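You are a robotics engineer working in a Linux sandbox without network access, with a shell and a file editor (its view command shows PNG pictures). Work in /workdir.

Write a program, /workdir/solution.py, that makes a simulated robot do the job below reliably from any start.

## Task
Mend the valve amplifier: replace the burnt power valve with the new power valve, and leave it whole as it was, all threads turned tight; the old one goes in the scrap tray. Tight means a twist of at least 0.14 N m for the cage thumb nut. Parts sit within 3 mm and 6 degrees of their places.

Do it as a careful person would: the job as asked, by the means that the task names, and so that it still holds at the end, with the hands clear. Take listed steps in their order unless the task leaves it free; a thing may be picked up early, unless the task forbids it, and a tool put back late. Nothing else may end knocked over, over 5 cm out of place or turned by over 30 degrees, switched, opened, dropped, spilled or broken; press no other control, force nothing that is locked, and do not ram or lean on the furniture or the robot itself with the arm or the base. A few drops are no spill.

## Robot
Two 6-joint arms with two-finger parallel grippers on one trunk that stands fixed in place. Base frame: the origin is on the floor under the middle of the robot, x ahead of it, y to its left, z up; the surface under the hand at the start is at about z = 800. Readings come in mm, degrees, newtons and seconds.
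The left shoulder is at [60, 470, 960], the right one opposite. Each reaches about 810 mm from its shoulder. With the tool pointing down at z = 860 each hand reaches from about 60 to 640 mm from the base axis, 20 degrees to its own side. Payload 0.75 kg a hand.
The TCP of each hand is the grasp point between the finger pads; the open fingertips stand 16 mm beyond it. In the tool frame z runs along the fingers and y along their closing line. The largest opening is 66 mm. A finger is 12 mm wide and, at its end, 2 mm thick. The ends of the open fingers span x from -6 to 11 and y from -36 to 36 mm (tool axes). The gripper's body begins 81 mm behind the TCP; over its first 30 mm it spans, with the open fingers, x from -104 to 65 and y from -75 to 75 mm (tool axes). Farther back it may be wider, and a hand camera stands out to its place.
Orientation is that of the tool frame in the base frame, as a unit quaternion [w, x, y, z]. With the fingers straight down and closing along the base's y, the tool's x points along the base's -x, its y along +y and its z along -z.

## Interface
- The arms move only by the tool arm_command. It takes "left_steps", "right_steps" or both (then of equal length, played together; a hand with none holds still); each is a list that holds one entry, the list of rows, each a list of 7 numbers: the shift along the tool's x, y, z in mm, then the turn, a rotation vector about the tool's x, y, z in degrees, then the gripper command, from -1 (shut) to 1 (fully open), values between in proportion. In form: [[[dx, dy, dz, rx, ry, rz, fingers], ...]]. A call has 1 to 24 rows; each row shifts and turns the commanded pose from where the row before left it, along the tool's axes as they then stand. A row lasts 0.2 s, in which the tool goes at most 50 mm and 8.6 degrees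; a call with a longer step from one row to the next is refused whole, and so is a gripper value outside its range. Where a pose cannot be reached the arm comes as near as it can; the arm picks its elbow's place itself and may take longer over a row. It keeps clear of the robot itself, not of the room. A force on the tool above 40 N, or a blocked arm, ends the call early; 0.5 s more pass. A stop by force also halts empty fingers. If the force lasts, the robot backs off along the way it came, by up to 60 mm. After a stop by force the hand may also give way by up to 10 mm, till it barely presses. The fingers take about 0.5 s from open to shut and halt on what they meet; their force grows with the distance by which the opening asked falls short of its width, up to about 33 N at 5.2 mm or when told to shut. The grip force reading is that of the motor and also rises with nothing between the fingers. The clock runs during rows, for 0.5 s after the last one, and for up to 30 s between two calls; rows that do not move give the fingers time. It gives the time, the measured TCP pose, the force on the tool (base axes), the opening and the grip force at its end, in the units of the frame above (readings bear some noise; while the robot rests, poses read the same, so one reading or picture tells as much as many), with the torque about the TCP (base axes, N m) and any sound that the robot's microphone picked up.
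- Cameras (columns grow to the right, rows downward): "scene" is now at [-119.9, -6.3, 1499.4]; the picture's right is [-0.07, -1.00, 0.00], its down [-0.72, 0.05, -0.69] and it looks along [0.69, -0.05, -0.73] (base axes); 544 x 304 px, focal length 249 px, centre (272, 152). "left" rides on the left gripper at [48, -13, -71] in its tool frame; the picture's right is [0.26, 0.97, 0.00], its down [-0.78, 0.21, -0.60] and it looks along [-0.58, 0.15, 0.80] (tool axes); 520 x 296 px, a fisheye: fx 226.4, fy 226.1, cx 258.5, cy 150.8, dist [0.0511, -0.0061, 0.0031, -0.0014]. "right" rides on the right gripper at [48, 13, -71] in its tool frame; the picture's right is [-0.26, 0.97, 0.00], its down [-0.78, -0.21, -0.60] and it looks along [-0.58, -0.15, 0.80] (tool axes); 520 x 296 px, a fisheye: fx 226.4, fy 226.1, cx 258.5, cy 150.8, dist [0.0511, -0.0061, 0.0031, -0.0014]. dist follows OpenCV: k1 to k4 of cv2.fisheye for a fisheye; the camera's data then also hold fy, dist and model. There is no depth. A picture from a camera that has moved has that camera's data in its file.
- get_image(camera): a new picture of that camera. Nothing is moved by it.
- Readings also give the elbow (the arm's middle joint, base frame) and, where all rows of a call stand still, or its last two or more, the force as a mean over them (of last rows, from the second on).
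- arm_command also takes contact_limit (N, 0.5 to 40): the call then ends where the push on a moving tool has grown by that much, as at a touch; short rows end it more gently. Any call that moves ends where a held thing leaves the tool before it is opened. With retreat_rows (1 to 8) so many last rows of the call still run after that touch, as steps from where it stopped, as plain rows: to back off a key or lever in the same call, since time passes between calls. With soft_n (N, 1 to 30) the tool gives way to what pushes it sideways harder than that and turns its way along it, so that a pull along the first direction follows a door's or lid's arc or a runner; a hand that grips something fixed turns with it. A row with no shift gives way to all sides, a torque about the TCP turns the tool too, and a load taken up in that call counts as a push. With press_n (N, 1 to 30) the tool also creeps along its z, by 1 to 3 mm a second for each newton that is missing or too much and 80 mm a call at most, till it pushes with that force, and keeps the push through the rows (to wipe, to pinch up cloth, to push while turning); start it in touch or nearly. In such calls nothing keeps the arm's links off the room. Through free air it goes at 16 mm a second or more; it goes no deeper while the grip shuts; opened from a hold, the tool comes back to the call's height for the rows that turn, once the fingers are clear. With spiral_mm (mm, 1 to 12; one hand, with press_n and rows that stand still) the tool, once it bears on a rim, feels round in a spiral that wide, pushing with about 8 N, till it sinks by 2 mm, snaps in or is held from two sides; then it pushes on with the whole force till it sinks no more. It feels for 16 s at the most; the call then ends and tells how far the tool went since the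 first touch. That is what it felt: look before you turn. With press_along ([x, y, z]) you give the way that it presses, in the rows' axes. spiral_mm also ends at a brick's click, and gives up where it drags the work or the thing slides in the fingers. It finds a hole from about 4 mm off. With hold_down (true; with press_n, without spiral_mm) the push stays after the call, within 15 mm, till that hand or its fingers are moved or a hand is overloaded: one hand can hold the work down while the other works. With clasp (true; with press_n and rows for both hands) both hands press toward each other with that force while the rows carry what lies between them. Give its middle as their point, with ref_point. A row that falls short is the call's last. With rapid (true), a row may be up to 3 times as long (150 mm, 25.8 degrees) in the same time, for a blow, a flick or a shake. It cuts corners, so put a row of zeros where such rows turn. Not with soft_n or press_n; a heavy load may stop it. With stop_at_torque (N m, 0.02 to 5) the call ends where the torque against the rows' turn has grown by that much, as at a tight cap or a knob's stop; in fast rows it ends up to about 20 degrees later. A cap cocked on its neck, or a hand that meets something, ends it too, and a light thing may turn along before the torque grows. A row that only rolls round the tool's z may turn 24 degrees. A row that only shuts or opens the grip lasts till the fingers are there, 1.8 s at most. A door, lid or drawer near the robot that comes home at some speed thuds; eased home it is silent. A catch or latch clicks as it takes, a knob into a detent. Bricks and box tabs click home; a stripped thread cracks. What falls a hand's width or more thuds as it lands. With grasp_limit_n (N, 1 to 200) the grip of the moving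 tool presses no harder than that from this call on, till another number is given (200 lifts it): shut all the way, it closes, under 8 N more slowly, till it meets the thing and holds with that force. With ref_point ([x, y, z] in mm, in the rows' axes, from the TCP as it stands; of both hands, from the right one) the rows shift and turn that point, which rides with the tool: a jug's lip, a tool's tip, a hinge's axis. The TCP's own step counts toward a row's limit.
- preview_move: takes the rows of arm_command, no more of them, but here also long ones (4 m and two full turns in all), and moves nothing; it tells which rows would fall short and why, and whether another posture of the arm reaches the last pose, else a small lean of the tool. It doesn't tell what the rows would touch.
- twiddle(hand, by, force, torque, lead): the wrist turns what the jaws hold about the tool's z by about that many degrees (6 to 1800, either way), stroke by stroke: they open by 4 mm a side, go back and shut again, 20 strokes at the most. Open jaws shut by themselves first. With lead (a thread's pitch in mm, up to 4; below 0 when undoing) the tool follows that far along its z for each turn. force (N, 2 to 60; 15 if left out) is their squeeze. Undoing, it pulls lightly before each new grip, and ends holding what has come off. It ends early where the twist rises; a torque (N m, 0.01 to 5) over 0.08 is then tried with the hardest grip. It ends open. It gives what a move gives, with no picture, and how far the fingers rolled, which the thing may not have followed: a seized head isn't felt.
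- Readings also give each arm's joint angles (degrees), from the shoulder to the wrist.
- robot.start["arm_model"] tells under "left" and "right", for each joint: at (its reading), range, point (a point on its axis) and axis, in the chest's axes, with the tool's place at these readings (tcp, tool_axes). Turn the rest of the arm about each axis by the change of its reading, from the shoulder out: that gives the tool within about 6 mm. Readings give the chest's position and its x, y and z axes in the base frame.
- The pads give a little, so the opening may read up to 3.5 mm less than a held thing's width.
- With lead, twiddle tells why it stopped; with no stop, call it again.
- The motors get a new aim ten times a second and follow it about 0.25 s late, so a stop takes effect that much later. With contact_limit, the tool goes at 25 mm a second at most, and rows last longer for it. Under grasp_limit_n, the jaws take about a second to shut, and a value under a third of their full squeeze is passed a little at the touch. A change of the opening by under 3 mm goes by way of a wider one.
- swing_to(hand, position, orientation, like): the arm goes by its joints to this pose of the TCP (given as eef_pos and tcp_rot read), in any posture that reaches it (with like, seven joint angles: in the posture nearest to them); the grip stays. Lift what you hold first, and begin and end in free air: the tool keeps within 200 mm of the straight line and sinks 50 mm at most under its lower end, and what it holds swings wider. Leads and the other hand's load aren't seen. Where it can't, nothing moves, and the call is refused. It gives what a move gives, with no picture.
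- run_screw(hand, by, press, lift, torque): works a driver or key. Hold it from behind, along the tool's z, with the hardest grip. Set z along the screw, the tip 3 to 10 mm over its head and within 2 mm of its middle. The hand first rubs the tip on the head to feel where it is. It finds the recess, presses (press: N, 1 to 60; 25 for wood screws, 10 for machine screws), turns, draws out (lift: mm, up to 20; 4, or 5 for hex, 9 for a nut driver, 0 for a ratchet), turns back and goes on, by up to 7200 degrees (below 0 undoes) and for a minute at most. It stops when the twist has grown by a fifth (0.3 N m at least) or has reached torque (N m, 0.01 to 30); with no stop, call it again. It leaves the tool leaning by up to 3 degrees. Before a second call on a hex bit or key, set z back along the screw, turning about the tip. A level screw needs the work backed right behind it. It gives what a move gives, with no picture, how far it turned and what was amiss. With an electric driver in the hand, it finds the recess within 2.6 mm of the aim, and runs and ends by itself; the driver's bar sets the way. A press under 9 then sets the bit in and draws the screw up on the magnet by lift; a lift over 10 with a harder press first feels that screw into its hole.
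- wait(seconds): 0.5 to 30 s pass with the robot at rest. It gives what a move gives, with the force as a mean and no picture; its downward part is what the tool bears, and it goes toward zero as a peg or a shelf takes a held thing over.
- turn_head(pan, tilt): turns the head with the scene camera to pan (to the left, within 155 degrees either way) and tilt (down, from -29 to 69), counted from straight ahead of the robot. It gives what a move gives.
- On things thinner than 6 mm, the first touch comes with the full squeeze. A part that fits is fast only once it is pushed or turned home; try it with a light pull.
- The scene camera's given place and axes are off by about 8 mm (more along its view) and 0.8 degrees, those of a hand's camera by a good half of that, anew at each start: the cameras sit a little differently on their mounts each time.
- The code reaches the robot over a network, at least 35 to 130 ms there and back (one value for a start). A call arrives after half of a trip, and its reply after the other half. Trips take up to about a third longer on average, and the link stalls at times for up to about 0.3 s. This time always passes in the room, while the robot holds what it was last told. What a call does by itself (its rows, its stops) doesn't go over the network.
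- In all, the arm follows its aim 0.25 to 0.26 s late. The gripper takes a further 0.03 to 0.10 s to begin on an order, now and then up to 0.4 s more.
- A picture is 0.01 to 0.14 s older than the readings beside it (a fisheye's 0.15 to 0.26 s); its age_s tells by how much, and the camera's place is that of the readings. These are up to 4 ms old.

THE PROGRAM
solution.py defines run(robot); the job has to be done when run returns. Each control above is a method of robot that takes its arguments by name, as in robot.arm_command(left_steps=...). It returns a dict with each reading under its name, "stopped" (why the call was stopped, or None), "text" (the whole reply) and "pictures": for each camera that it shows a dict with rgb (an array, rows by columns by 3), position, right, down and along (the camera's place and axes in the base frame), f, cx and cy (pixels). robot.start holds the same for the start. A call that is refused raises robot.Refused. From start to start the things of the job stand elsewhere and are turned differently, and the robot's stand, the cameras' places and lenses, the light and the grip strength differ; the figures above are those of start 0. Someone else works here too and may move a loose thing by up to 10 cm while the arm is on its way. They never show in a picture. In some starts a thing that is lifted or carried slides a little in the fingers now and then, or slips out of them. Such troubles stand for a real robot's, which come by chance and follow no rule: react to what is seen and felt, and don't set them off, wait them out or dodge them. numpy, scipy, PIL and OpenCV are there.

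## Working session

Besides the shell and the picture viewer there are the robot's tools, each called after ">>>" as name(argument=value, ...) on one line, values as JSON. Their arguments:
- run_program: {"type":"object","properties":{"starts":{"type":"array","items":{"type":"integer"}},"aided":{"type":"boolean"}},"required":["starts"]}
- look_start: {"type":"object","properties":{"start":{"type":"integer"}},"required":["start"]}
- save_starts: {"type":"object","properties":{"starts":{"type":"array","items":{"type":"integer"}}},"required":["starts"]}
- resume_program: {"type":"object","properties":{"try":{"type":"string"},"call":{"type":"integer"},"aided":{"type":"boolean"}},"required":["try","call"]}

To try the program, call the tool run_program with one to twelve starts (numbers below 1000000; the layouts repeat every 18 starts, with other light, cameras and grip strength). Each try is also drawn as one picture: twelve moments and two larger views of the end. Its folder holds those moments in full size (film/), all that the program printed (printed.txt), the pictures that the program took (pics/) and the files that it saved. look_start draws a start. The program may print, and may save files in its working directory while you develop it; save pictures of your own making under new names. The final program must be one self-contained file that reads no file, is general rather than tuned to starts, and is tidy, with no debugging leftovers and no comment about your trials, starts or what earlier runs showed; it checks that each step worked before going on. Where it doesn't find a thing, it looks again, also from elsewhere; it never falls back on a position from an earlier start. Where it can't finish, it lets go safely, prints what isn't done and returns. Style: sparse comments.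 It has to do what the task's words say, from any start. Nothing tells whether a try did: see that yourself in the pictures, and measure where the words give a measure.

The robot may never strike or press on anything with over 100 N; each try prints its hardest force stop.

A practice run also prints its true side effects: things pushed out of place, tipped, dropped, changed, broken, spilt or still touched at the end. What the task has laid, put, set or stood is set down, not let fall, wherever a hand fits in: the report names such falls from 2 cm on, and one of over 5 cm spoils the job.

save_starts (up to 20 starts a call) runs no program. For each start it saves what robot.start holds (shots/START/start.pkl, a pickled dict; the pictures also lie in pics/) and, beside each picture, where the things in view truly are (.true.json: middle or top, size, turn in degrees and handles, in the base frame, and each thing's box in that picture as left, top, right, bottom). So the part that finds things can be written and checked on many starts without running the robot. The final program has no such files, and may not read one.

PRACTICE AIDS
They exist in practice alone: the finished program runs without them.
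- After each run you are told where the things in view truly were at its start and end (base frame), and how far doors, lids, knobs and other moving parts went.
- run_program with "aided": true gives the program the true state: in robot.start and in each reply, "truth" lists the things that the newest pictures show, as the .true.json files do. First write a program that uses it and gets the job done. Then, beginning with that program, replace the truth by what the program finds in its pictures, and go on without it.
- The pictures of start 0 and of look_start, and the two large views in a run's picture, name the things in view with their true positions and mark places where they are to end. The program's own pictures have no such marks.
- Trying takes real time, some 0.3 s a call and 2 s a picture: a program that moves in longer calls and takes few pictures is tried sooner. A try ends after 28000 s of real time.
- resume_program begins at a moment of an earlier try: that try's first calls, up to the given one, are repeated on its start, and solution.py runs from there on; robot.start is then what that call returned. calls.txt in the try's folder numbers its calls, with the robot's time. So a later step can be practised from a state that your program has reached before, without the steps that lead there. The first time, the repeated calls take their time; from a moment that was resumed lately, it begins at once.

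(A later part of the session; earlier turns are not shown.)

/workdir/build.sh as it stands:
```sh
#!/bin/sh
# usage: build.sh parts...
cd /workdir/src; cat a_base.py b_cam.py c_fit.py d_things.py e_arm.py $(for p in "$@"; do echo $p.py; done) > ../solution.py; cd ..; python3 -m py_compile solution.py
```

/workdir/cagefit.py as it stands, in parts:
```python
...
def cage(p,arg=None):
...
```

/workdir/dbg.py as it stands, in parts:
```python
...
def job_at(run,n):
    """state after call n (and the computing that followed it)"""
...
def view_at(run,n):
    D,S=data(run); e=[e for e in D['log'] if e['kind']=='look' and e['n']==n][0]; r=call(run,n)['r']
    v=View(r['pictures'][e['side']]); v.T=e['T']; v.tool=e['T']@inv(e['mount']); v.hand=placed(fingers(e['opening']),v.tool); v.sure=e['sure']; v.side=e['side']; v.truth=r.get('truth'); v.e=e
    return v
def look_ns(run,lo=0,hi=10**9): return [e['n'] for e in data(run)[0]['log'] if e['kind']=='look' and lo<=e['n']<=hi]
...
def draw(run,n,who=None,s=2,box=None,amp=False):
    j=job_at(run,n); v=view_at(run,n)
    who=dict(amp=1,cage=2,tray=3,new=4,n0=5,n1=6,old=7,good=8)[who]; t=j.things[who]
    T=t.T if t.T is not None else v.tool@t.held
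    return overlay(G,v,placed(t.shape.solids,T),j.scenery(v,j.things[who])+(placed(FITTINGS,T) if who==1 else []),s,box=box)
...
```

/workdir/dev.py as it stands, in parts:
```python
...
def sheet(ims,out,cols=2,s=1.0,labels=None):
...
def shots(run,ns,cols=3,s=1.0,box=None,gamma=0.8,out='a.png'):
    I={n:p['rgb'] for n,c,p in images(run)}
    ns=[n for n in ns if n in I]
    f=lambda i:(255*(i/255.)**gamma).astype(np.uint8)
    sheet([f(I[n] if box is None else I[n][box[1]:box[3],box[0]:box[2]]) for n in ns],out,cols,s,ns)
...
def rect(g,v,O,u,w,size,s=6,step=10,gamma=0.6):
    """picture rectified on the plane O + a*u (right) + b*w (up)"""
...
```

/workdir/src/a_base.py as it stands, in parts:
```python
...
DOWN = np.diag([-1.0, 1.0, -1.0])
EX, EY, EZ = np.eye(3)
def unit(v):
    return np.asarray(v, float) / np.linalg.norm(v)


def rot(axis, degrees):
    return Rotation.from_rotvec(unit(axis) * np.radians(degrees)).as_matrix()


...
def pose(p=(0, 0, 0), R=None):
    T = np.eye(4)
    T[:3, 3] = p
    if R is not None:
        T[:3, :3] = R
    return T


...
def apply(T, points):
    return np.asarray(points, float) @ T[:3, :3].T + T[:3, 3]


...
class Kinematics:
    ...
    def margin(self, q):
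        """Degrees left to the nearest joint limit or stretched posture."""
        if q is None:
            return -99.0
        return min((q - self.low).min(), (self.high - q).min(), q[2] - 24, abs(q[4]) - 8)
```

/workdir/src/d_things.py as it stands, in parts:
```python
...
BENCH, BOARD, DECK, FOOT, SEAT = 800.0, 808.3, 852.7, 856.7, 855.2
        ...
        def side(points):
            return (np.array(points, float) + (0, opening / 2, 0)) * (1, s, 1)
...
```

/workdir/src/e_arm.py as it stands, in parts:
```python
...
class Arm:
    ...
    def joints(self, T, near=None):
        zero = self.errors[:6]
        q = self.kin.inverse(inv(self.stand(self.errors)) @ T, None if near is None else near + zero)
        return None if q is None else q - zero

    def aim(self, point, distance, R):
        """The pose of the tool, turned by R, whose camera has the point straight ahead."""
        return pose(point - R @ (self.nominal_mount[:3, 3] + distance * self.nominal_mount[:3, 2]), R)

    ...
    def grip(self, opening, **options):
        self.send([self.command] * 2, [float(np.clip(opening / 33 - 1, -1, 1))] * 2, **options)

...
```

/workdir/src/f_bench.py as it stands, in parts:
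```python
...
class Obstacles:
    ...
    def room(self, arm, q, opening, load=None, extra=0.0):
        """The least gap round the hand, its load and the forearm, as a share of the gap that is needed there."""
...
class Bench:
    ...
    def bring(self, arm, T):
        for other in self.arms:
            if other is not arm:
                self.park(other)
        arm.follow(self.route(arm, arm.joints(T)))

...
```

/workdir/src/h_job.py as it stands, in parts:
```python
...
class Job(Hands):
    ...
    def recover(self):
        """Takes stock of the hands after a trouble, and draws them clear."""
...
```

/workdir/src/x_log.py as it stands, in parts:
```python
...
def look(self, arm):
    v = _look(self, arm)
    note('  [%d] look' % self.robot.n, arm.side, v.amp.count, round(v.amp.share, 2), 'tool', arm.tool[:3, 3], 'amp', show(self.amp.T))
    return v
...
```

```bash
cd /workdir && cat dev.py; cat bundle2.py; cat runs/020_start0/notes.txt | grep -v ' look ' | cut -c1-260 | tail -80
```

```text
import pickle,numpy as np,cv2
from PIL import Image
np.set_printoptions(precision=2,suppress=True,linewidth=200)
def load(run):
    return pickle.load(open(f'/workdir/runs/{run}/log.pkl','rb'))
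def pics(run,tag=None,side=None):
    return [e for e in load(run)['log'] if e['kind']=='pic' and (tag is None or e['tag'].startswith(tag)) and (side is None or e['cam']==side)]
def sheet(ims,out,cols=2,s=1.0,labels=None):
    ims=[cv2.resize(i,None,fx=s,fy=s,interpolation=cv2.INTER_CUBIC) if s!=1 else i.copy() for i in ims]
    h,w=max(i.shape[0] for i in ims),max(i.shape[1] for i in ims)
    W=np.zeros((h*((len(ims)+cols-1)//cols),w*cols,3),np.uint8)
    for k,i in enumerate(ims):
        i=np.ascontiguousarray(i if i.ndim==3 else np.dstack([i]*3))
        cv2.putText(i,str(labels[k] if labels else k),(3,14),0,0.45,(0,255,255),1)
        W[(k//cols)*h:(k//cols)*h+i.shape[0],(k%cols)*w:(k%cols)*w+i.shape[1]]=i
    Image.fromarray(W).save('/workdir/tmp/'+out)
def grid(im,s,box=None,step=20,gamma=1.0):
    l,t,r,b=box or (0,0,im.shape[1],im.shape[0])
    im=(255*(np.asarray(im,float)/255)**gamma).astype(np.uint8)
    o=cv2.resize(im[t:b,l:r],None,fx=s,fy=s,interpolation=cv2.INTER_CUBIC)
    for x in range(-(-l//step)*step,r,step):
        cv2.putText(o,str(x),(int((x-l+.5)*s)-10,o.shape[0]-4),0,0.35,(0,255,255),1)
        for y in range(-(-t//step)*step,b,step): cv2.circle(o,(int((x-l+.5)*s),int((y-t+.5)*s)),1,(0,255,255),-1)
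    for y in range(-(-t//step)*step,b,step): cv2.putText(o,str(y),(2,int((y-t+.5)*s)+4),0,0.35,(0,255,255),1)
    return o
def overlay(g,view,solids,others=[],s=3,span=3,gamma=0.7,box=None):
    im=(255*(view.rgb/255)**gamma).astype(np.uint8)
    o=cv2.resize(im,None,fx=s,fy=s,interpolation=cv2.INTER_CUBIC)
    e=g['visible_edges'](view,solids,others)
    if len(e.points):
        off,q=g['find_edges'](view,e,span)
        for p,a,b in zip(view.project(e.points),off,q):
            c=(0,255,0) if b>0.2 and abs(a)<1 else (255,160,0) if b>0.2 else (255,0,255)
            cv2.circle(o,(int(((p[0]+.5)*s-.5)*8),int(((p[1]+.5)*s-.5)*8)),8,c,-1,cv2.LINE_AA,3)
    if box is not None:
        l,t,r,b=[int(x*s) for x in box]; o=o[max(t,0):b,max(l,0):r]
    return o
def src(*names):
    return ''.join(open(f'/workdir/src/{n}.py').read() for n in names)
def calls(run): return [e for e in load(run)['log'] if e['kind']=='call']
def images(run,lo=0,hi=10**9,cam=None):
    return [(e['n'],e['kw']['camera'],e['r']['pictures'][e['kw']['camera']]) for e in calls(run) if e['name']=='get_image' and lo<=e['n']<=hi and cam in(None,e['kw']['camera'])]
def shots(run,ns,cols=3,s=1.0,box=None,gamma=0.8,out='a.png'):
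    I={n:p['rgb'] for n,c,p in images(run)}
    ns=[n for n in ns if n in I]
    f=lambda i:(255*(i/255.)**gamma).astype(np.uint8)
    sheet([f(I[n] if box is None else I[n][box[1]:box[3],box[0]:box[2]]) for n in ns],out,cols,s,ns)
def looks(g,run):
    L=load(run)['log']; I={e['n']:e['r']['pictures'][e['kw']['camera']] for e in L if e['kind']=='call' and e['name']=='get_image'}
    out={}
    for e in L:
        if e['kind']=='look':
            v=g['View'](I[e['n']]); v.T=e['T']; v.e=e; v.tool=e['T']@g['inv'](e['mount']); v.hand=g['placed'](g['fingers'](e['opening']),v.tool); out[e['n']]=v
    return out
def rect(g,v,O,u,w,size,s=6,step=10,gamma=0.6):
    """picture rectified on the plane O + a*u (right) + b*w (up)"""
    a=(np.arange(int(size[0]*s))+.5)/s-size[0]/2; b=size[1]/2-(np.arange(int(size[1]*s))+.5)/s
    P=np.array(O,float)+a[None,:,None]*np.array(u,float)+b[:,None,None]*np.array(w,float)
    px=v.project(P); im=g['sample'](v.rgb,px)*v.shows(px)[...,None]; im=np.ascontiguousarray((255*(im/255)**gamma).astype(np.uint8))
    for k in np.arange(-(size[0]//2//step)*step,size[0]/2,step):
        for j in np.arange(-(size[1]//2//step)*step,size[1]/2,step):
            cv2.circle(im,(int((k+size[0]/2)*s),int((size[1]/2-j)*s)),2 if k==0 or j==0 else 1,(255,0,0) if k==0 and j==0 else (0,255,255),-1)
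    return im
def views(g,run):
    """every hand picture of a run, posed by the arm's state just after it"""
    D=load(run); S=pickle.load(open(f'/workdir/runs/{run}/state.pkl','rb')); out={}
    L={e['n']:e for e in D['log'] if e['kind']=='look'}
    class R: start=D['start']
    arms={s:g['Arm'](R,s) for s in g['SIDES']}
    for e in D['log']:
        if e['kind']=='call' and e['name']=='get_image' and e['kw']['camera']!='scene' and e['n'] in S:
            s=e['kw']['camera']; a=arms[s]; vars(a).update(pickle.loads(S[e['n']])[s])
            v=g['View'](e['r']['pictures'][s]); v.mount=a.mount(a.errors); v.T=L[e['n']]['T'] if e['n'] in L else a.tool@v.mount
            v.tool=v.T@g['inv'](v.mount); v.opening=a.opening; v.hand=g['placed'](g['fingers'](a.opening),v.tool); v.truth=e['r'].get('truth'); v.side=s; v.n=e['n']; v.stand=a.stand(a.errors)
            out[e['n']]=v
    return out
from dbg import *
import bundle as B
from multiprocessing import Pool
P0=dict(mx0=-70.4,mx1=104.4,my=125,mz=808.4,cx0=-46.7,cx1=85.5,cy=104.5,cz0=809,deck=852.3,cr=4.5,px=-46.6,py=99.8,pz0=813.4,pz1=847.3,
        tx0=42,tx1=81.7,ty0=4.3,ty1=50,tz0=852.3,tz1=897.3,tr=5,gx=26,gy=51.8,gz0=852.3,gz1=945.9,fx=11,fy=100,fz0=852.3,fz1=856.3,nr=10.8,ny=88,nz0=860.3,nz1=870.5)
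K=list(P0)
def build(p):
    class o: pass
    vars_=dict(zip(K,p)); o=type('o',(),vars_)
    return [box((o.mx0,o.mx1),(-o.my,o.my),(o.mz-0.1,o.mz),'blue'),box((o.cx0,o.cx1),(-o.cy,o.cy),(o.cz0,o.deck),'cream',o.cr),
            box((o.px,o.px+1),(-o.py,o.py),(o.pz0,o.pz1),'dark')]+[box((o.tx0,o.tx1),sorted((s*o.ty0,s*o.ty1)),(o.tz0,o.tz1),'dark',o.tr) for s in (1,-1)]+[
            box((-o.gx,o.gx),(-o.gy,o.gy),(o.gz0,o.gz1),'dark')]+[box((-o.fx,o.fx),sorted((s*51,s*o.fy)),(o.fz0,o.fz1),'dark') for s in (1,-1)]+[drum(o.nr,(o.nz0,o.nz1),'brass',0,s*o.ny) for s in (1,-1)]
GR=[box((-105,115),(-270,270),(800,806),'wood',weight=0),GROUND[1]]
TRUE={'018_start0':(355,80),'018_start2':(355,30),'018_start17':(355,-20)}
groups=[]
for r in B.R:
    for side in SIDES:
        a=dict(r['arms'][side]); s=B.solve(r,side,lambda k,q,p:np.zeros((6,0)),[],False)[0]; x=s.x.copy()
        S=twist(x[6:12],EZ*DECK)@a['stand']; a['stand']=pose(-np.r_[TRUE[r['run']],0]); D=S@inv(a['stand']); x[6:12]=np.r_[apply(D,EZ*DECK)-EZ*DECK,log(D[:3,:3])]
        groups.append(dict(run=r['run'],side=side,a=a,x=x,k=B.kin_of(a),views=[(view_at(r['run'],v['n']),v['q']) for v in r['views'] if v['side']==side]))
def cam(g,q,x): return twist(x[6:12],EZ*DECK)@g['a']['stand']@g['k'].forward(q+x[:6])@twist(x[12:],g['a']['mount'][:3,3])@g['a']['mount']
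def work(arg):
    gi,x,p,span=arg; g=groups[gi]; base=build(p); var=[build(p+0.05*e) for e in np.eye(len(p))]
    n=18+len(p); H=np.zeros((n,n)); b=np.zeros(n); res=[]
    for v,q in g['views']:
        v.T=C=cam(g,q,x); eye=C[:3,3]; J=np.zeros((6,18))
        for i in range(18):
            D=cam(g,q,x+1e-4*np.eye(18)[i])@inv(C); J[:,i]=np.r_[apply(D,eye)-eye,log(D[:3,:3])]/1e-4
        hand=placed(fingers(66),C@inv(twist(x[12:],g['a']['mount'][:3,3])@g['a']['mount']))
        e=visible_edges(v,base,GR+hand); off,qu=find_edges(v,e,span); sc=v.f[0]/np.linalg.norm(e.points-eye,axis=1)
        Jp=np.zeros((len(off),len(p)))
        for k,s in enumerate(base):
            m=e.owner==k
            if not m.any(): continue
            N=e.normals[m]; P=e.points[m]-s.radius*N; h=N@s.points.T
            # the two corners between which each edge point lies
            top=np.argsort(-h,1)[:,:2]; A,Bb=s.points[top[:,0]],s.points[top[:,1]]
            t=np.clip(((P-A)*(Bb-A)).sum(1)/((Bb-A)**2).sum(1),0,1)[:,None]
            for c in range(len(p)):
                d=var[c][k].points-s.points; dr=var[c][k].radius-s.radius
                if dr or d.any(): Jp[m,c]=(((d[top[:,0]]*(1-t)+d[top[:,1]]*t)*N).sum(1)+dr)/0.05*sc[m]
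        A=np.c_[-edge_rows(v,e,eye)@J,Jp]; w=qu/(1+(off/max(0.5,span/4))**2)**2
        H+=A.T@(A*w[:,None]); b+=A.T@(w*off); res+=[np.c_[off,qu,e.owner]]
    return H,b,np.vstack(res)
if __name__=='__main__':
    p=np.array(list(P0.values()),float); p0=p.copy(); X=[g['x'] for g in groups]; m=len(p)
    sig=np.r_[[3]*6,[0.3,0.3,0.03],[0.0001,0.0001,0.002],[5]*3,[0.01]*3]
    pool=Pool(2)
    for span in (6,5,4,4,3,3,2.5,2.5):
        out=pool.map(work,[(i,X[i],p,span) for i in range(6)])
        H=np.zeros((108+m,)*2); b=np.zeros(108+m)
        for i,(h,bb,r) in enumerate(out):
            idx=np.r_[18*i:18*i+18,108:108+m]; H[np.ix_(idx,idx)]+=h; b[idx]+=bb
        S=np.r_[np.tile(sig,6),np.full(m,1.0)]**-2.0; H+=np.diag(S); b-=S*np.r_[np.concatenate(X),p-p0]
        d=np.linalg.solve(H,b); X=[x+d[18*i:18*i+18] for i,x in enumerate(X)]; p=p+d[108:]
        r=np.vstack([o[2] for o in out]); r=r[r[:,1]>0.3]
        print(span,len(r),'med %.3f'%np.median(np.abs(r[:,0])),np.array([np.median(np.abs(r[r[:,2]==k,0])) for k in range(10)]))
    sd=np.sqrt(np.diag(np.linalg.inv(H)))[108:]
    print(' '.join(f'{k}={a:.2f}({s:.2f})' for k,a,s in zip(K,p,sd)))
    for g,x in zip(groups,X): print(g['run'],g['side'],x[:6],x[6:9],np.degrees(x[9:12]),x[12:15],np.degrees(x[15:]))
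    pickle.dump((p,X),open('tmp/bundle2.pkl','wb'))
  [171] close(thumb nut right) -> None held=T[ 0.17 -0.   21.42]/[  0.2 179.7  -0.3] F [ 0.8  2.1 -2.1] o 20.3
  [172] comes_off(thumb nut right) -> True held=T[ 0.17 -0.   21.42]/[  0.2 179.7  -0.3] F [2.9 4.5 0.1] o 20.3
  [173] check_held(thumb nut) ->  held=T[ 0.55 -0.1  20.59]/[  0.2 179.8  -0.3] F [2.9 4.5 0.1] o 20.3 fit 30 0.79
  [175] check_held(thumb nut) ->  held=T[ 0.59 -0.15 20.63]/[  0.2 179.9  -0.3] F [3.4 4.  0.5] o 20.3 fit 32 0.84
  [177] check_held(thumb nut) ->  held=T[ 0.67 -0.25 20.32]/[  0.2 179.9  -0.3] F [ 0.2  1.  -0.4] o 20.3 fit 35 0.92
  [179] lower(thumb nut 4.00) -> 0.87 held=T[ 0.67 -0.25 20.32]/[  0.2 179.9  -0.3] F [1.1 0.6 9.5] o 20.3
  [180] put(thumb nut amplifier 0.00) -> right T=T[ 36.03 -88.04 852.7 ]/[  0.   -0.3 109.9]
== [181] t=409 step 4 take a thumb nut off
  [186] check(thumb nut left) -> None T=T[ -0.5   86.93 856.7 ]/[ -0.    0.  -90.1] fit 26 0.84
  [191] check(thumb nut left 1.50) -> None T=T[  0.44  87.53 856.71]/[ -0.    0.  -90.2] fit 38 0.93
  [194] centre_on(thumb nut left 88.00 0.01) -> 0.53 T=T[  0.18  87.28 857.23]/[ -0.    0.  -90.2]
  [202] centre_on(thumb nut left 88.00 1.25) -> 1.15 T=T[ -0.01  87.57 857.85]/[ -0.    0.  -90.1]
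  [209] centre_on(thumb nut left 88.00 1.87) -> 2.14 T=T[ -0.67  87.84 858.84]/[ -0.   0. -90.]
  [217] centre_on(thumb nut left 88.00 2.86) -> 2.57 T=T[ -1.17  87.73 859.27]/[ -0.    0.  -89.9]
  [224] centre_on(thumb nut left 88.00 3.29) -> 3.48 T=T[ -2.    87.84 860.18]/[ -0.    0.  -89.7]
  [231] centre_on(thumb nut left 88.00 4.20) -> 4.44 T=T[ -2.42  87.96 861.14]/[ -0.    0.  -89.6]
  [237] centre_on(thumb nut left 88.00 4.98) -> 4.85 T=T[ -2.74  88.   861.55]/[ -0.    0.  -89.4]
  [241] comes_off(thumb nut left) -> False T=T[ -2.74  88.   861.55]/[ -0.    0.  -89.4] F [-0.1 -0.8  0.1] o 27.4
  [247] centre_on(thumb nut left 88.00 5.09) -> 5.09 T=T[ -3.45  88.17 861.79]/[ -0.    0.  -89.3]
  [251] comes_off(thumb nut left) -> False T=T[ -3.45  88.17 861.79]/[ -0.    0.  -89.3] F [ 1.9 -1.  -0.3] o 26.8
  [257] centre_on(thumb nut left 88.00 5.33) -> 5.50 T=T[ -4.36  88.11 862.2 ]/[ -0.    0.  -89.1]
  [261] comes_off(thumb nut left) -> False T=T[ -4.36  88.11 862.2 ]/[ -0.    0.  -89.1] F [ 1.  -0.5  0.3] o 27.4
  [269] centre_on(thumb nut left 88.00 5.74) -> 5.46 T=T[ -5.12  88.12 862.16]/[ -0.    0.  -88.9]
  [273] close(thumb nut left) -> None held=T[ 0.29 -0.   21.7 ]/[  0.1 179.8   0.2] F [ 0.2 -0.4 -2.3] o 20.5
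  [274] comes_off(thumb nut left) -> True held=T[ 0.29 -0.   21.7 ]/[  0.1 179.8   0.2] F [ 1.3 -2.9  0.6] o 20.5
  [275] check_held(thumb nut) ->  held=T[ 0.07  0.01 21.01]/[  -0.1 -179.7   -0.2] F [ 1.3 -2.9  0.6] o 20.5 fit 32 0.84
  [277] check_held(thumb nut) ->  held=T[ 0.03  0.07 20.92]/[  0.1 179.9   0.2] F [-1.8  1.4 -2.1] o 20.5 fit 34 0.89
  [282] check_held(thumb nut) ->  held=T[ 0.17  0.03 20.63]/[  0.1 179.7   0.1] F [ 1.  -1.5 -0.1] o 20.5 fit 34 0.89
  [286] lower(thumb nut 4.00) -> 1.20 held=T[ 0.17  0.03 20.63]/[  0.1 179.7   0.1] F [-0.1  0.2  5.9] o 20.5
  [287] put(thumb nut amplifier 0.00) -> left T=T[ 31.94  88.53 852.7 ]/[   0.3   -0.1 -108.7]
== [288] t=662 step 5 lift the cage off
  [288] plan(cage board) -> (2.42 right T[ 0.   -2.86 82.35]/[-110.4 -110.4  -29.6] T[ -2.73  -0.01 852.7 ]/[-0.   0.   1.2]) T=T[ -2.73  -0.01 852.7 ]/[-0.   0.   1.2]
  [293] check(cage right) -> None T=T[ -2.57  -0.19 852.67]/[0.  0.  1.3] fit 181 0.59
  [308] check(cage right 1.50) -> None T=T[ -3.07  -0.47 852.72]/[0.  0.  1.3] fit 215 0.45
  [310] close(cage right) -> None held=T[-0.01 -2.81 82.3 ]/[-110.6 -110.2  -29.5] F [-1.6 -2.9 -0.1] o 51.1
  [313] check_held(cage) ->  held=T[ 0.1  -2.61 82.09]/[-111.1 -110.9  -28.4] F [-1.  -2.4 -2. ] o 51.1 fit 271 0.51
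  [317] check_held(cage) ->  held=T[ 0.   -2.51 82.44]/[-111.  -110.9  -28.6] F [-0.3  0.3 -1. ] o 51.1 fit 334 0.63
  [322] check_held(cage) ->  held=T[ 0.02 -2.45 82.52]/[-110.9 -110.8  -28.7] F [-0.1  0.6 -0.9] o 51.1 fit 296 0.55
  [330] lower(cage 4.00) -> -0.73 held=T[ 0.02 -2.45 82.52]/[-110.9 -110.8  -28.7] F [-2.5  0.9  9.3] o 51.1
  [331] put(cage board 0.00) -> right T=T[   3.33 -439.19  800.  ]/[  0.8  -0.3 -89.9]
  [333] check(cage right) -> None T=T[   3.87 -438.73  799.95]/[  0.8  -0.3 -89.9] fit 234 0.64
== [333] t=737 step 6 tell which valve is burnt
== [338] t=750 step 7 put the burnt valve in the tray
  [340] check(scrap tray left) -> None T=T[  -1.53 -224.79  808.32]/[ -0.    0.  120.4] fit 62 0.73
  [340] plan(burnt valve scrap tray) -> (1.64 right T[-3.55  0.   55.86]/[  0. 120.   0.] T[ -1.96 -26.5  855.2 ]/[ 0.   0.  23.8]) T=T[ -1.96 -26.5  855.2 ]/[-0.   0.   1.3]
  [345] check(burnt valve right) -> None T=T[ -0.78 -26.13 855.2 ]/[ 0.   0.  23.8] fit 30 0.39
  [356] check(burnt valve right 1.50) -> None T=T[  0.35 -25.69 855.2 ]/[ 0.   0.  23.8] fit 44 0.4
  [359] close(burnt valve right) -> None held=T[-3.26  0.01 56.36]/[  0.2 119.9   0. ] F [-0.4  0.3  0.4] o 25.4
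  [362] check_held(burnt valve) ->  held=T[ 0.88 -0.38 55.11]/[  0.1 123.3   0.1] F [ 0.   2.5 -1.3] o 25.4 fit 64 0.46
  [362] put !! Trouble("the burnt valve can't be put there as it is held")
  [364] recover() -> None
== [364] t=802 step 7 put the burnt valve in the tray
  [365] check_held(burnt valve) ->  held=T[ 2.75 -0.56 53.55]/[  0.2 122.2   0.3] F [ 0.2  0.2 -1.1] o 25.4 fit 72 0.53
  [365] put !! Trouble("the burnt valve can't be put there as it is held")
  [367] recover() -> None
== [367] t=806 step 7 put the burnt valve in the tray
  [368] check_held(burnt valve) ->  held=T[ 3.39 -0.67 53.2 ]/[  0.2 122.8   0.4] F [-1.  -1.2 -1.5] o 25.2 fit 64 0.45
  [368] put !! Trouble("the burnt valve can't be put there as it is held")
  [370] recover() -> None
== [370] t=809 step 7 put the burnt valve in the tray
  [371] check_held(burnt valve) ->  held=T[ 2.95 -0.63 54.1 ]/[  0.3 124.5   0.5] F [-0.9  0.1 -0.5] o 25.2 fit 57 0.41
  [371] put !! Trouble("the burnt valve can't be put there as it is held")
  [373] recover() -> None
== [373] t=812 step 7 put the burnt valve in the tray
  [374] check_held(burnt valve) ->  held=T[ 2.92 -0.61 54.92]/[  0.4 126.9   0.8] F [0.6 1.7 0.1] o 25.2 fit 70 0.47
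  [374] put !! Trouble("the burnt valve can't be put there as it is held")
  [376] recover() -> None
== [376] t=815 step 7 put the burnt valve in the tray
  [377] check_held(burnt valve) ->  held=T[ 2.9  -0.61 54.9 ]/[  0.5 127.3   1. ] F [ 1.3  3.3 -0.7] o 25.2 fit 68 0.48
  [377] put !! Trouble("the burnt valve can't be put there as it is held")
  [379] recover() -> None
== [379] t=818 step 7 put the burnt valve in the tray
  [380] check_held(burnt valve) ->  held=T[ 3.87 -0.67 54.43]/[  0.5 128.5   1.1] F [ 0.2  1.5 -0.6] o 25.2 fit 65 0.46
  [380] put !! Trouble("the burnt valve can't be put there as it is held")
  [382] recover() -> None
== [382] t=821 step 7 put the burnt valve in the tray
  [383] check_held(burnt valve) ->  held=T[ 3.65 -0.67 54.52]/[  0.5 128.2   1. ] F [ 0.6  2.5 -0.2] o 25.2 fit 57 0.39
  [383] put !! Trouble("the burnt valve can't be put there as it is held")
  [385] recover() -> None
calls 386 cpu 39.528844616 clock 829.4
```

```bash
cd /workdir && cat > t.py <<'E'
from dbg import *
r='020_start0'
ims=[draw(r,n,'old',2) for n in (345,356,362,383)]
sheet(ims,'a.png',2,0.8,(345,356,362,383))
E
python3 t.py; grep -n "burnt\|valve" runs/020_start1/notes.txt | cut -c1-220 | head -20;  grep -n "burnt\|valve" runs/020_start2/notes.txt | cut -c1-220 | head -12
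```

```text
10:== [59] t=132 step 2 find the new valve
13:  [63] confirm(new valve) -> False lost
18:  [72] confirm(new valve) -> True T=T[-52.48  53.93 824.19]/[-101.8   41.6  100.8]
19:  [72] find(new valve) -> None T=T[-52.48  53.93 824.19]/[-101.8   41.6  100.8]
104:== [318] t=700 step 6 tell which valve is burnt
106:== [320] t=704 step 7 put the burnt valve in the tray
109:  [322] plan(burnt valve scrap tray) -> (1.62 left T[-4.51  0.   55.15]/[  0. 110.   0.] T[ -1.08 -26.57 855.2 ]/[0.  0.  8.2]) T=T[ -1.08 -26.57 855.2 ]/[0.  0.  0.7]
111:  [325] check !! Trouble('the burnt valve is not where it was')
113:== [327] t=726 step 7 put the burnt valve in the tray
119:  [336] confirm(burnt valve) -> True T=T[  0.06 -25.66 852.71]/[-0.  0.  0.]
120:  [336] find(burnt valve) -> None T=T[  0.06 -25.66 852.71]/[-0.  0.  0.]
121:  [336] plan(burnt valve scrap tray) -> (1.63 left T[-4.51  0.   55.15]/[  0. 110.   0.] T[  0.06 -25.66 852.71]/[-0.   0.   7.5]) T=T[  0.06 -25.66 852.71]/[-0.  0.  0.]
123:  [339] check !! Trouble('the burnt valve is not where it was')
125:== [341] t=766 step 7 put the burnt valve in the tray
131:  [350] confirm(burnt valve) -> True T=T[ -0.51 -25.65 852.71]/[ 0.  0. -0.]
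132:  [350] find(burnt valve) -> None T=T[ -0.51 -25.65 852.71]/[ 0.  0. -0.]
133:  [350] plan(burnt valve scrap tray) -> (1.63 left T[-4.51  0.   55.15]/[  0. 110.   0.] T[ -0.51 -25.65 852.71]/[0.  0.  7.5]) T=T[ -0.51 -25.65 852.71]/[ 0.  0. -0.]
135:  [353] check !! Trouble('the burnt valve is not where it was')
137:== [355] t=807 step 7 put the burnt valve in the tray
143:  [364] confirm(burnt valve) -> True T=T[ -0.06 -25.81 852.71]/[-0.  0. -0.]
10:== [60] t=142 step 2 find the new valve
14:  [66] confirm(new valve) -> True T=T[  54.93 -191.29  823.91]/[ 69.6  69.2 -69.3]
15:  [66] find(new valve) -> None T=T[  54.93 -191.29  823.91]/[ 69.6  69.2 -69.3]
103:== [348] t=741 step 6 tell which valve is burnt
105:== [350] t=746 step 7 put the burnt valve in the tray
108:  [352] plan(burnt valve scrap tray) -> (1.51 right T[-3.55  0.   55.86]/[  0. 120.   0.] T[ -0.45 -27.25 855.2 ]/[ 0.   0.  14.8]) T=T[ -0.45 -27.25 855.2 ]/[ 0.   0.  -0.2]
110:  [355] check(burnt valve right) -> None T=T[ -0.33 -26.4  855.19]/[ 0.   0.  14.9] fit 38 0.47
112:  [359] check(burnt valve right 1.50) -> None T=T[  0.65 -26.81 855.18]/[ 0.   0.  14.8] fit 46 0.42
113:  [362] close(burnt valve right) -> None held=T[-4.18 -0.   54.42]/[ -0.1 120.3  -0.1] F [ 0.9 -1.1  0.5] o 25.6
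115:  [365] check_held(burnt valve) ->  held=T[-0.4  -0.19 52.52]/[ -0.2 121.4  -0.4] F [ 0.3  0.9 -1.3] o 25.6 fit 63 0.47
116:  [365] put !! Trouble("the burnt valve can't be put there as it is held")
118:== [367] t=779 step 7 put the burnt valve in the tray
```

View /workdir/tmp/a.png

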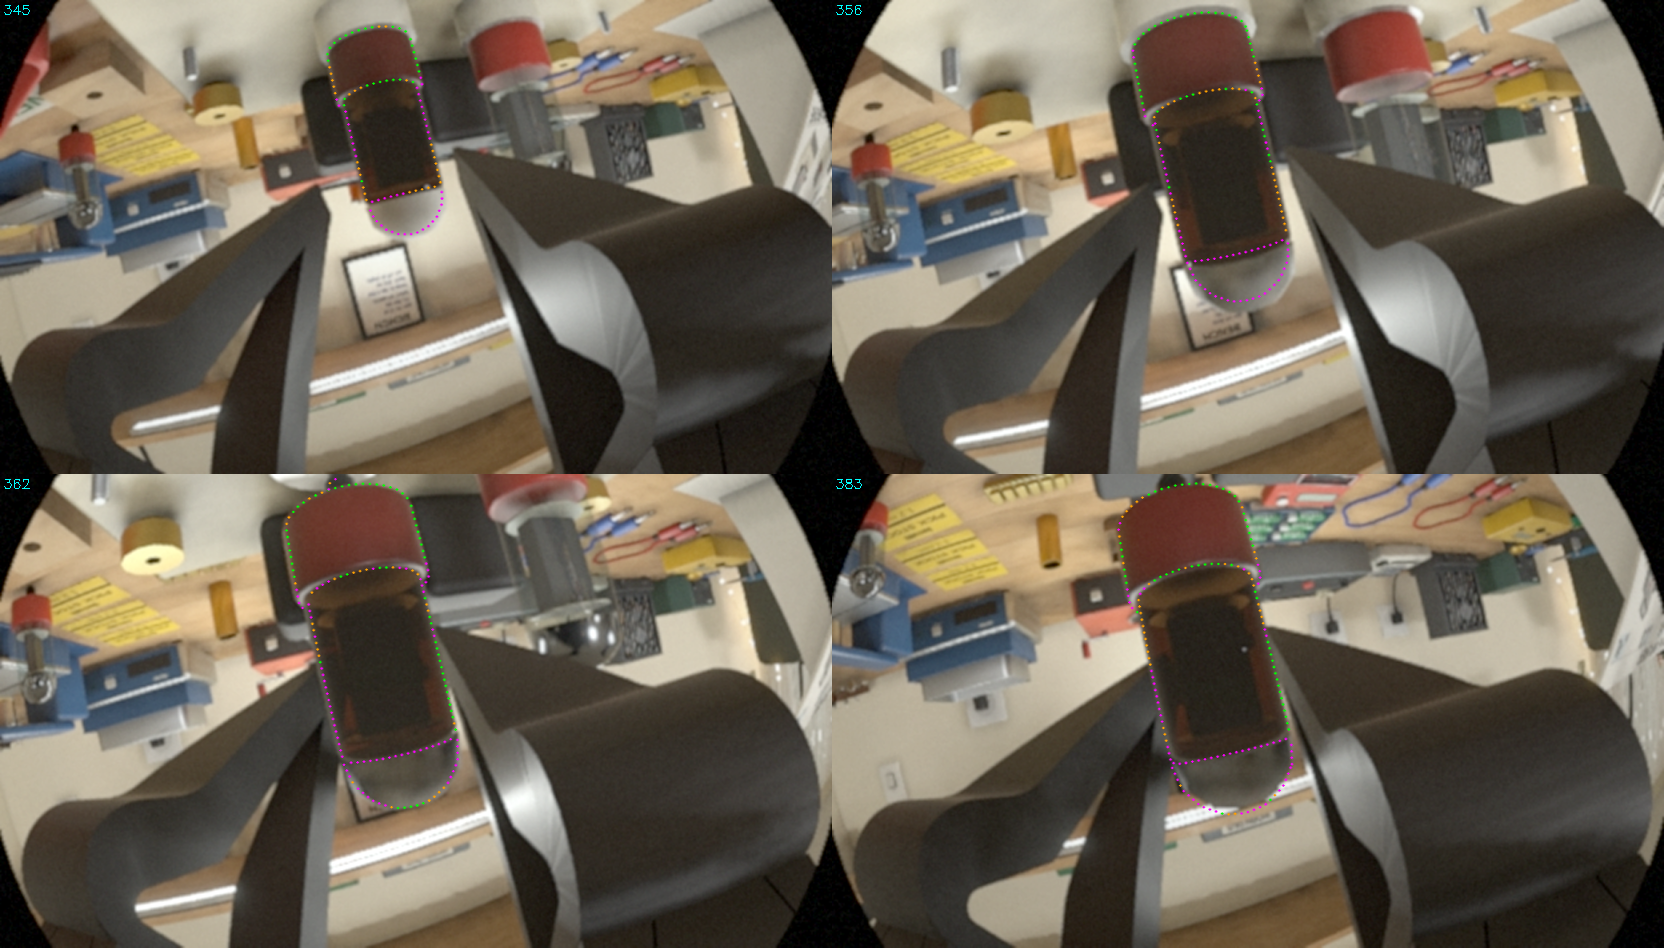

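```bash
cd /workdir && cat > src/x_exp11.py <<'E'

def survey(job, point, distance, count, thing=None):
    obstacles = job.obstacles()
    for arm in job.arms:
        poses = [arm.aim(np.array(point, float), distance, rot(EZ, yaw) @ rot(EY, -lean) @ rot(EZ, roll) @ DOWN)
                 for yaw in range(0, 360, 20) for lean in (-30, -10, 10, 25, 40, 55) for roll in (0, 90, -90)]
        ok = []
        for T in poses:
            q = arm.joints(T)
            if arm.kin.margin(q) > 4 and obstacles.room(arm, q, 66, None, 6) > 1: ok.append(T)
        dirs = []
        for _ in range(count):
            if not ok: break
            al = lambda T: (T @ arm.nominal_mount)[:3, 2]
            T = max(ok, key=lambda T: min([np.linalg.norm(al(T) - d) for d in dirs] + [1]) - 0.0005 * np.abs(arm.joints(T) - arm.q).sum())
            dirs.append(al(T))
            try:
                job.bring(arm, T); arm.grip(66); job.look(arm)
            except Trouble as e:
                print(e); job.recover()

def exp_steps(self):
    return [("x", lambda: survey(self, apply(self.amp.T, (0, 0, SEAT + 30)), 150, 8)),
            ("y", lambda: survey(self, apply(self.new.T, self.new.centre), 140, 8)),
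            ("z", lambda: survey(self, apply(self.cage.T, (0, 0, 50)), 200, 7))]
Job.steps = exp_steps
E
./build.sh f_bench g_hands h_job x_log x_exp11 && echo '["020_start0", 333]' > resume.json; ls runs/020_start0; sed -n 330,336p runs/020_start0/calls.txt | cut -c1-200
```

```text
calls.txt
film
film.png
log.pkl
notes.txt
pics
printed.txt
solution.py
state.pkl
330 733.3 s arm_command
331 734.5 s arm_command
332 737.0 s arm_command
333 737.0 s get_image
334 742.8 s arm_command
335 744.8 s arm_command
336 748.7 s arm_command
```

>>> resume_program(try="020_start0", call=333)

```text
start 0: the program ran to its end; ended at 1028 s after 139 calls; force stops 0; side effects: none; picture: runs/021_start0/film.png
truly, at the start (base frame, mm): valve cage middle [355.0, 80.0, 900.0], turned -90.0 degrees; power valve middle [355.0, 107.0, 895.0], turned -90.0 degrees; power valve middle [490.0, -143.0, 839.0], turned 159.0 degrees; cage thumb nut middle [355.0, 168.0, 864.0], turned -90.0 degrees; cage thumb nut middle [355.0, -8.0, 864.0], turned -90.0 degrees; burnt power valve middle [355.0, 53.0, 895.0], turned -90.0 degrees; scrap tray top [352.0, -142.0, 813.0], turned 121.0 degrees; valve amplifier middle [375.0, 80.0, 854.0], turned -90.0 degrees; amplifier service board middle [360.0, 80.0, 812.0], turned -90.0 degrees; scrap tray middle [352.0, -142.0, 821.0], turned 121.0 degrees; pickup bobbin middle [525.0, 90.0, 807.0], turned -87.0 degrees; cell tester middle [550.0, 230.0, 814.0], turned -90.0 degrees; pickup bobbin middle [575.0, 90.0, 807.0], turned -88.0 degrees; guitar bridge middle [530.0, -25.0, 806.0], turned -90.0 degrees; jack plug middle [518.0, 350.0, 807.0], turned -90.0 degrees; pick punch lever middle [553.0, -250.0, 880.0],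 turned to -0.0 degrees (shut 0.0, open 10.0)
truly, at the end (base frame, mm): valve cage middle [359.0, -359.0, 847.0], turned -180.0 degrees; power valve middle [351.0, 107.0, 895.0], turned -89.0 degrees; power valve middle [490.0, -143.0, 839.0], turned 159.0 degrees; cage thumb nut middle [387.0, 168.0, 860.0], turned -10.0 degrees; cage thumb nut middle [390.0, -7.0, 860.0], turned -55.0 degrees; burnt power valve middle [353.0, 53.0, 895.0], turned -89.0 degrees; scrap tray top [352.0, -142.0, 813.0], turned 120.0 degrees; amplifier leaflet middle [360.0, 581.0, 933.0], turned -92.0 degrees; scrap tray middle [352.0, -142.0, 821.0], turned 120.0 degrees; pick punch lever middle [553.0, -250.0, 880.0], turned to -0.0 degrees (shut 0.0, open 10.0); valve amplifier middle [372.0, 81.0, 854.0], turned -89.0 degrees
truly, parts that move: pick punch lever turns from 0 (shut) to 10 (open) degrees: -0 at the start, -0 to -0 on the way, -0 at the end; top spares drawers spares drawer slides from 0 (shut) to 328 (open) mm: 0 at the start, 0 to 0 on the way, 0 at the end; cell tester test button slides from 0 (shut) to 3 (open) mm: -0 at the start, -0 to -0 on the way, -0 at the end; ukulele g string slides from 0 (shut) to 2 (open) mm: -0 at the start, -0 to -0 on the way, -0 at the end; ukulele c string slides from 0 (shut) to 2 (open) mm: -0 at the start, -0 to -0 on the way, -0 at the end
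there is no free way for the left hand
```

```bash
cd /workdir && rm resume.json; cat > t.py <<'E'
from dbg import *
r='021_start0'
ns=look_ns(r); print(ns, [view_at(r,n).side[0] for n in ns])
shots(r,ns[:16],4,1.0,(110,0,410,296))
E
python3 t.py; grep look runs/021_start0/notes.txt | cut -c1-150 | head -16
```

```text
[338, 341, 344, 348, 352, 356, 359, 365, 368, 372, 376, 380, 384, 388, 392, 397, 400, 403, 406, 409, 412, 415, 418, 423, 427, 431, 434, 437, 441, 444, 447, 450, 453, 456, 459, 462, 466, 469] ['l', 'l', 'l', 'l', 'l', 'l', 'l', 'r', 'r', 'r', 'r', 'r', 'r', 'r', 'r', 'l', 'l', 'l', 'l', 'l', 'l', 'l', 'l', 'r', 'r', 'r', 'r', 'r', 'r', 'r', 'r', 'r', 'r', 'r', 'r', 'r', 'r', 'r']
  [338] look left 92 0.57 tool [-47.29  22.52 923.52] amp T[-2.8   0.38  0.  ]/[-0.   0.   1.3]
  [341] look left 84 0.79 tool [ 21.69  36.97 928.74] amp T[-2.75  0.01  0.  ]/[-0.   0.   1.3]
  [344] look left 117 0.79 tool [-11.28 -43.73 931.67] amp T[-2.93  0.22  0.  ]/[-0.   0.   1.3]
  [348] look left 117 0.67 tool [-57.92 -30.34 879.86] amp T[-2.55  0.09  0.  ]/[-0.   0.   1.3]
  [352] look left 150 0.91 tool [ 39.89 -21.66 924.29] amp T[-2.84  0.04  0.  ]/[-0.   0.   1.3]
  [356] look left 150 0.9 tool [-12.4   11.76 947.89] amp T[-2.83  0.24  0.  ]/[0.  0.  1.3]
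  [359] look left 136 0.87 tool [-56.5  -15.3  916.52] amp T[-2.79  0.13  0.  ]/[0.  0.  1.4]
  [365] look right 110 0.69 tool [-43.04 -22.63 920.35] amp T[-2.63  0.38  0.  ]/[0.  0.  1.3]
  [368] look right 92 0.9 tool [ 19.44 -34.2  933.87] amp T[-2.81  0.61  0.  ]/[0.  0.  1.3]
  [372] look right 60 0.68 tool [-21.44 -60.6  880.02] amp T[-3.34  0.54  0.  ]/[0.  0.  1.2]
  [376] look right 127 0.61 tool [-64.48   9.45 880.73] amp T[-0.75  1.77  0.  ]/[0.  0.  0.7]
  [380] look right 136 0.75 tool [  6.89  10.76 948.28] amp T[-2.7   0.31  0.  ]/[0.  0.  1.3]
  [384] look right 166 0.93 tool [-55.14 -31.69 882.36] amp T[-2.24  0.13  0.  ]/[-0.   0.   1.4]
  [388] look right 137 0.77 tool [-18.12 -46.62 924.23] amp T[-2.73  0.2   0.  ]/[-0.   0.   1.4]
  [392] look right 192 0.88 tool [-58.93  10.21 913.44] amp T[-2.18  0.23  0.  ]/[-0.   0.   1.4]
  [397] look left 0 0.0 tool [  94.46 -222.42  852.44] amp T[-2.18  0.23  0.  ]/[-0.   0.   1.4]
```

View /workdir/tmp/a.png

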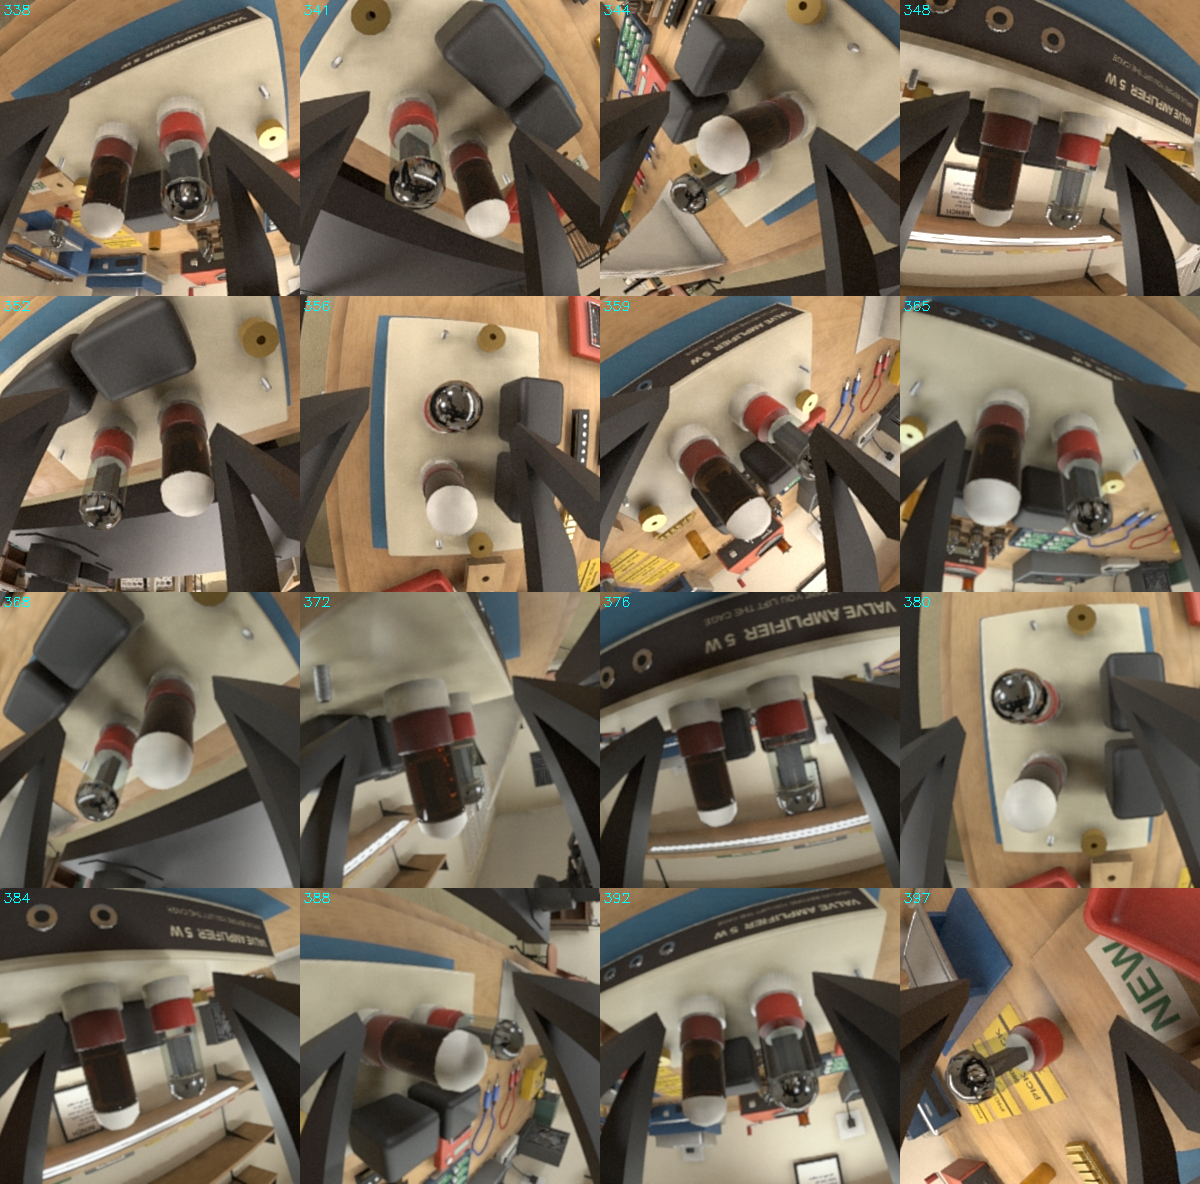

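```bash
cd /workdir && cat > t.py <<'E'
from dbg import *
r='021_start0'
A=pose((-2.8,0.2,0),rot(EZ,1.33))
ims=[];lab=[]
def rc(n,O,size=(46,100),s=7):
    v=view_at(r,n); d=O-v.T[:3,3]; u=unit(np.cross(d,EZ))
    ims.append(rect(G,v,O,u,EZ,size,s,5,0.7)); lab.append('%d el %.0f d %.0f'%(n,np.degrees(np.arcsin(-unit(d+EZ*-20)[2])),np.linalg.norm(d)))
for n,y in ((348,-27),(384,-27),(348,27),(384,27)): rc(n,apply(A,(0,y,895)))
j=job_at(r,400); print(j.new.T)
for n in look_ns(r,397,447):
    v=view_at(r,n); d=j.new.T[:3,3]+EZ*20-v.T[:3,3]; print(n,np.degrees(np.arcsin(-unit(d)[2])).round(),end='; ')
sheet(ims,'a.png',4,1,lab)
E
python3 t.py
```

```text
[[   1.     -0.      0.    134.52]
 [   0.      1.      0.   -223.67]
 [  -0.     -0.      1.    800.01]
 [   0.      0.      0.      1.  ]]
397 43.0; 400 45.0; 403 45.0; 406 41.0; 409 42.0; 412 46.0; 415 41.0; 418 41.0; 423 43.0; 427 50.0; 431 47.0; 434 55.0; 437 78.0; 441 30.0; 444 63.0; 447 49.0; 
```

View /workdir/tmp/a.png

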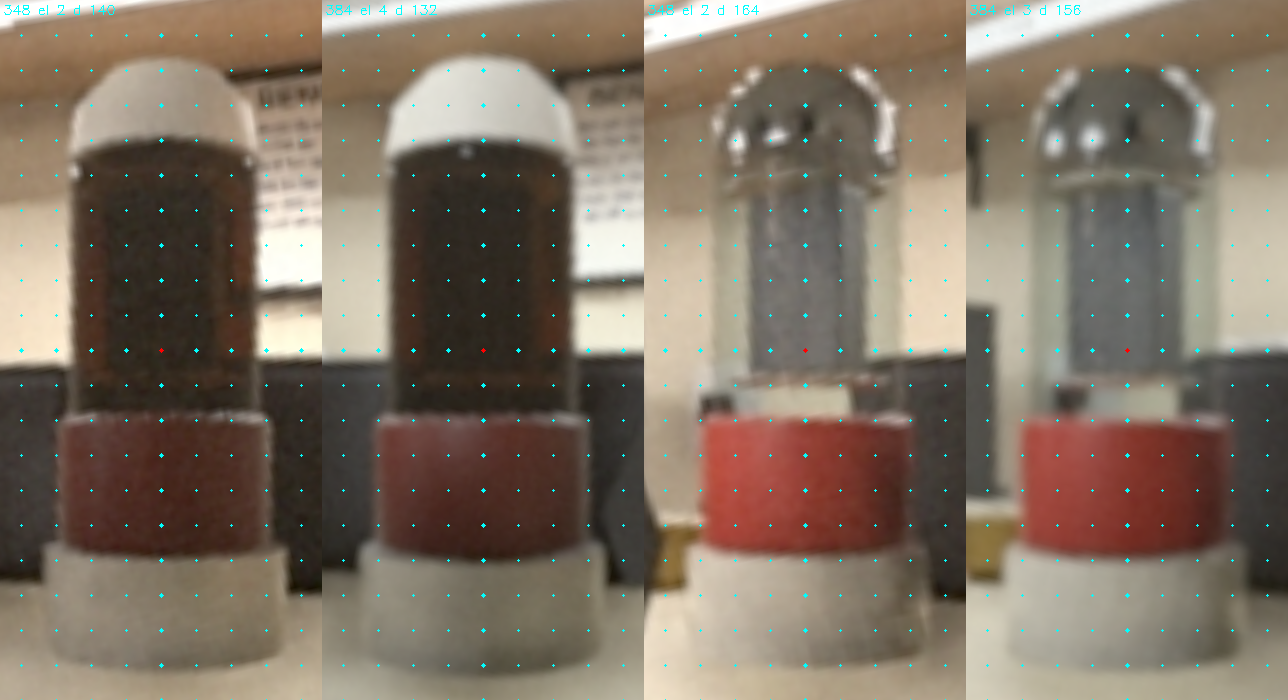

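```bash
cd /workdir && cat > t.py <<'E'
from dbg import *
r='021_start0'
A=pose((-2.8,0.2,0),rot(EZ,1.33))
ims=[];lab=[]
def rc(r,n,O,size=(46,56),s=6):
    v=view_at(r,n); d=O-v.T[:3,3]; u=unit(np.cross(d,EZ)); w=unit(np.cross(u,d))
    ims.append(rect(G,v,O,u,w,size,s,5,0.7)); lab.append('%d el %.0f d %.0f'%(n,np.degrees(np.arcsin(-unit(d)[2])),np.linalg.norm(d)))
for n,y in ((338,-27),(359,-27),(392,-27),(392,27),(338,27)): rc(r,n,apply(A,(0,y,878)))
for n in (397,406,418,441,444): rc(r,n,np.array((134.5,-223.7,820)))
sheet(ims,'a.png',5,1,lab)
E
python3 t.py
```

```text
(no output)
```

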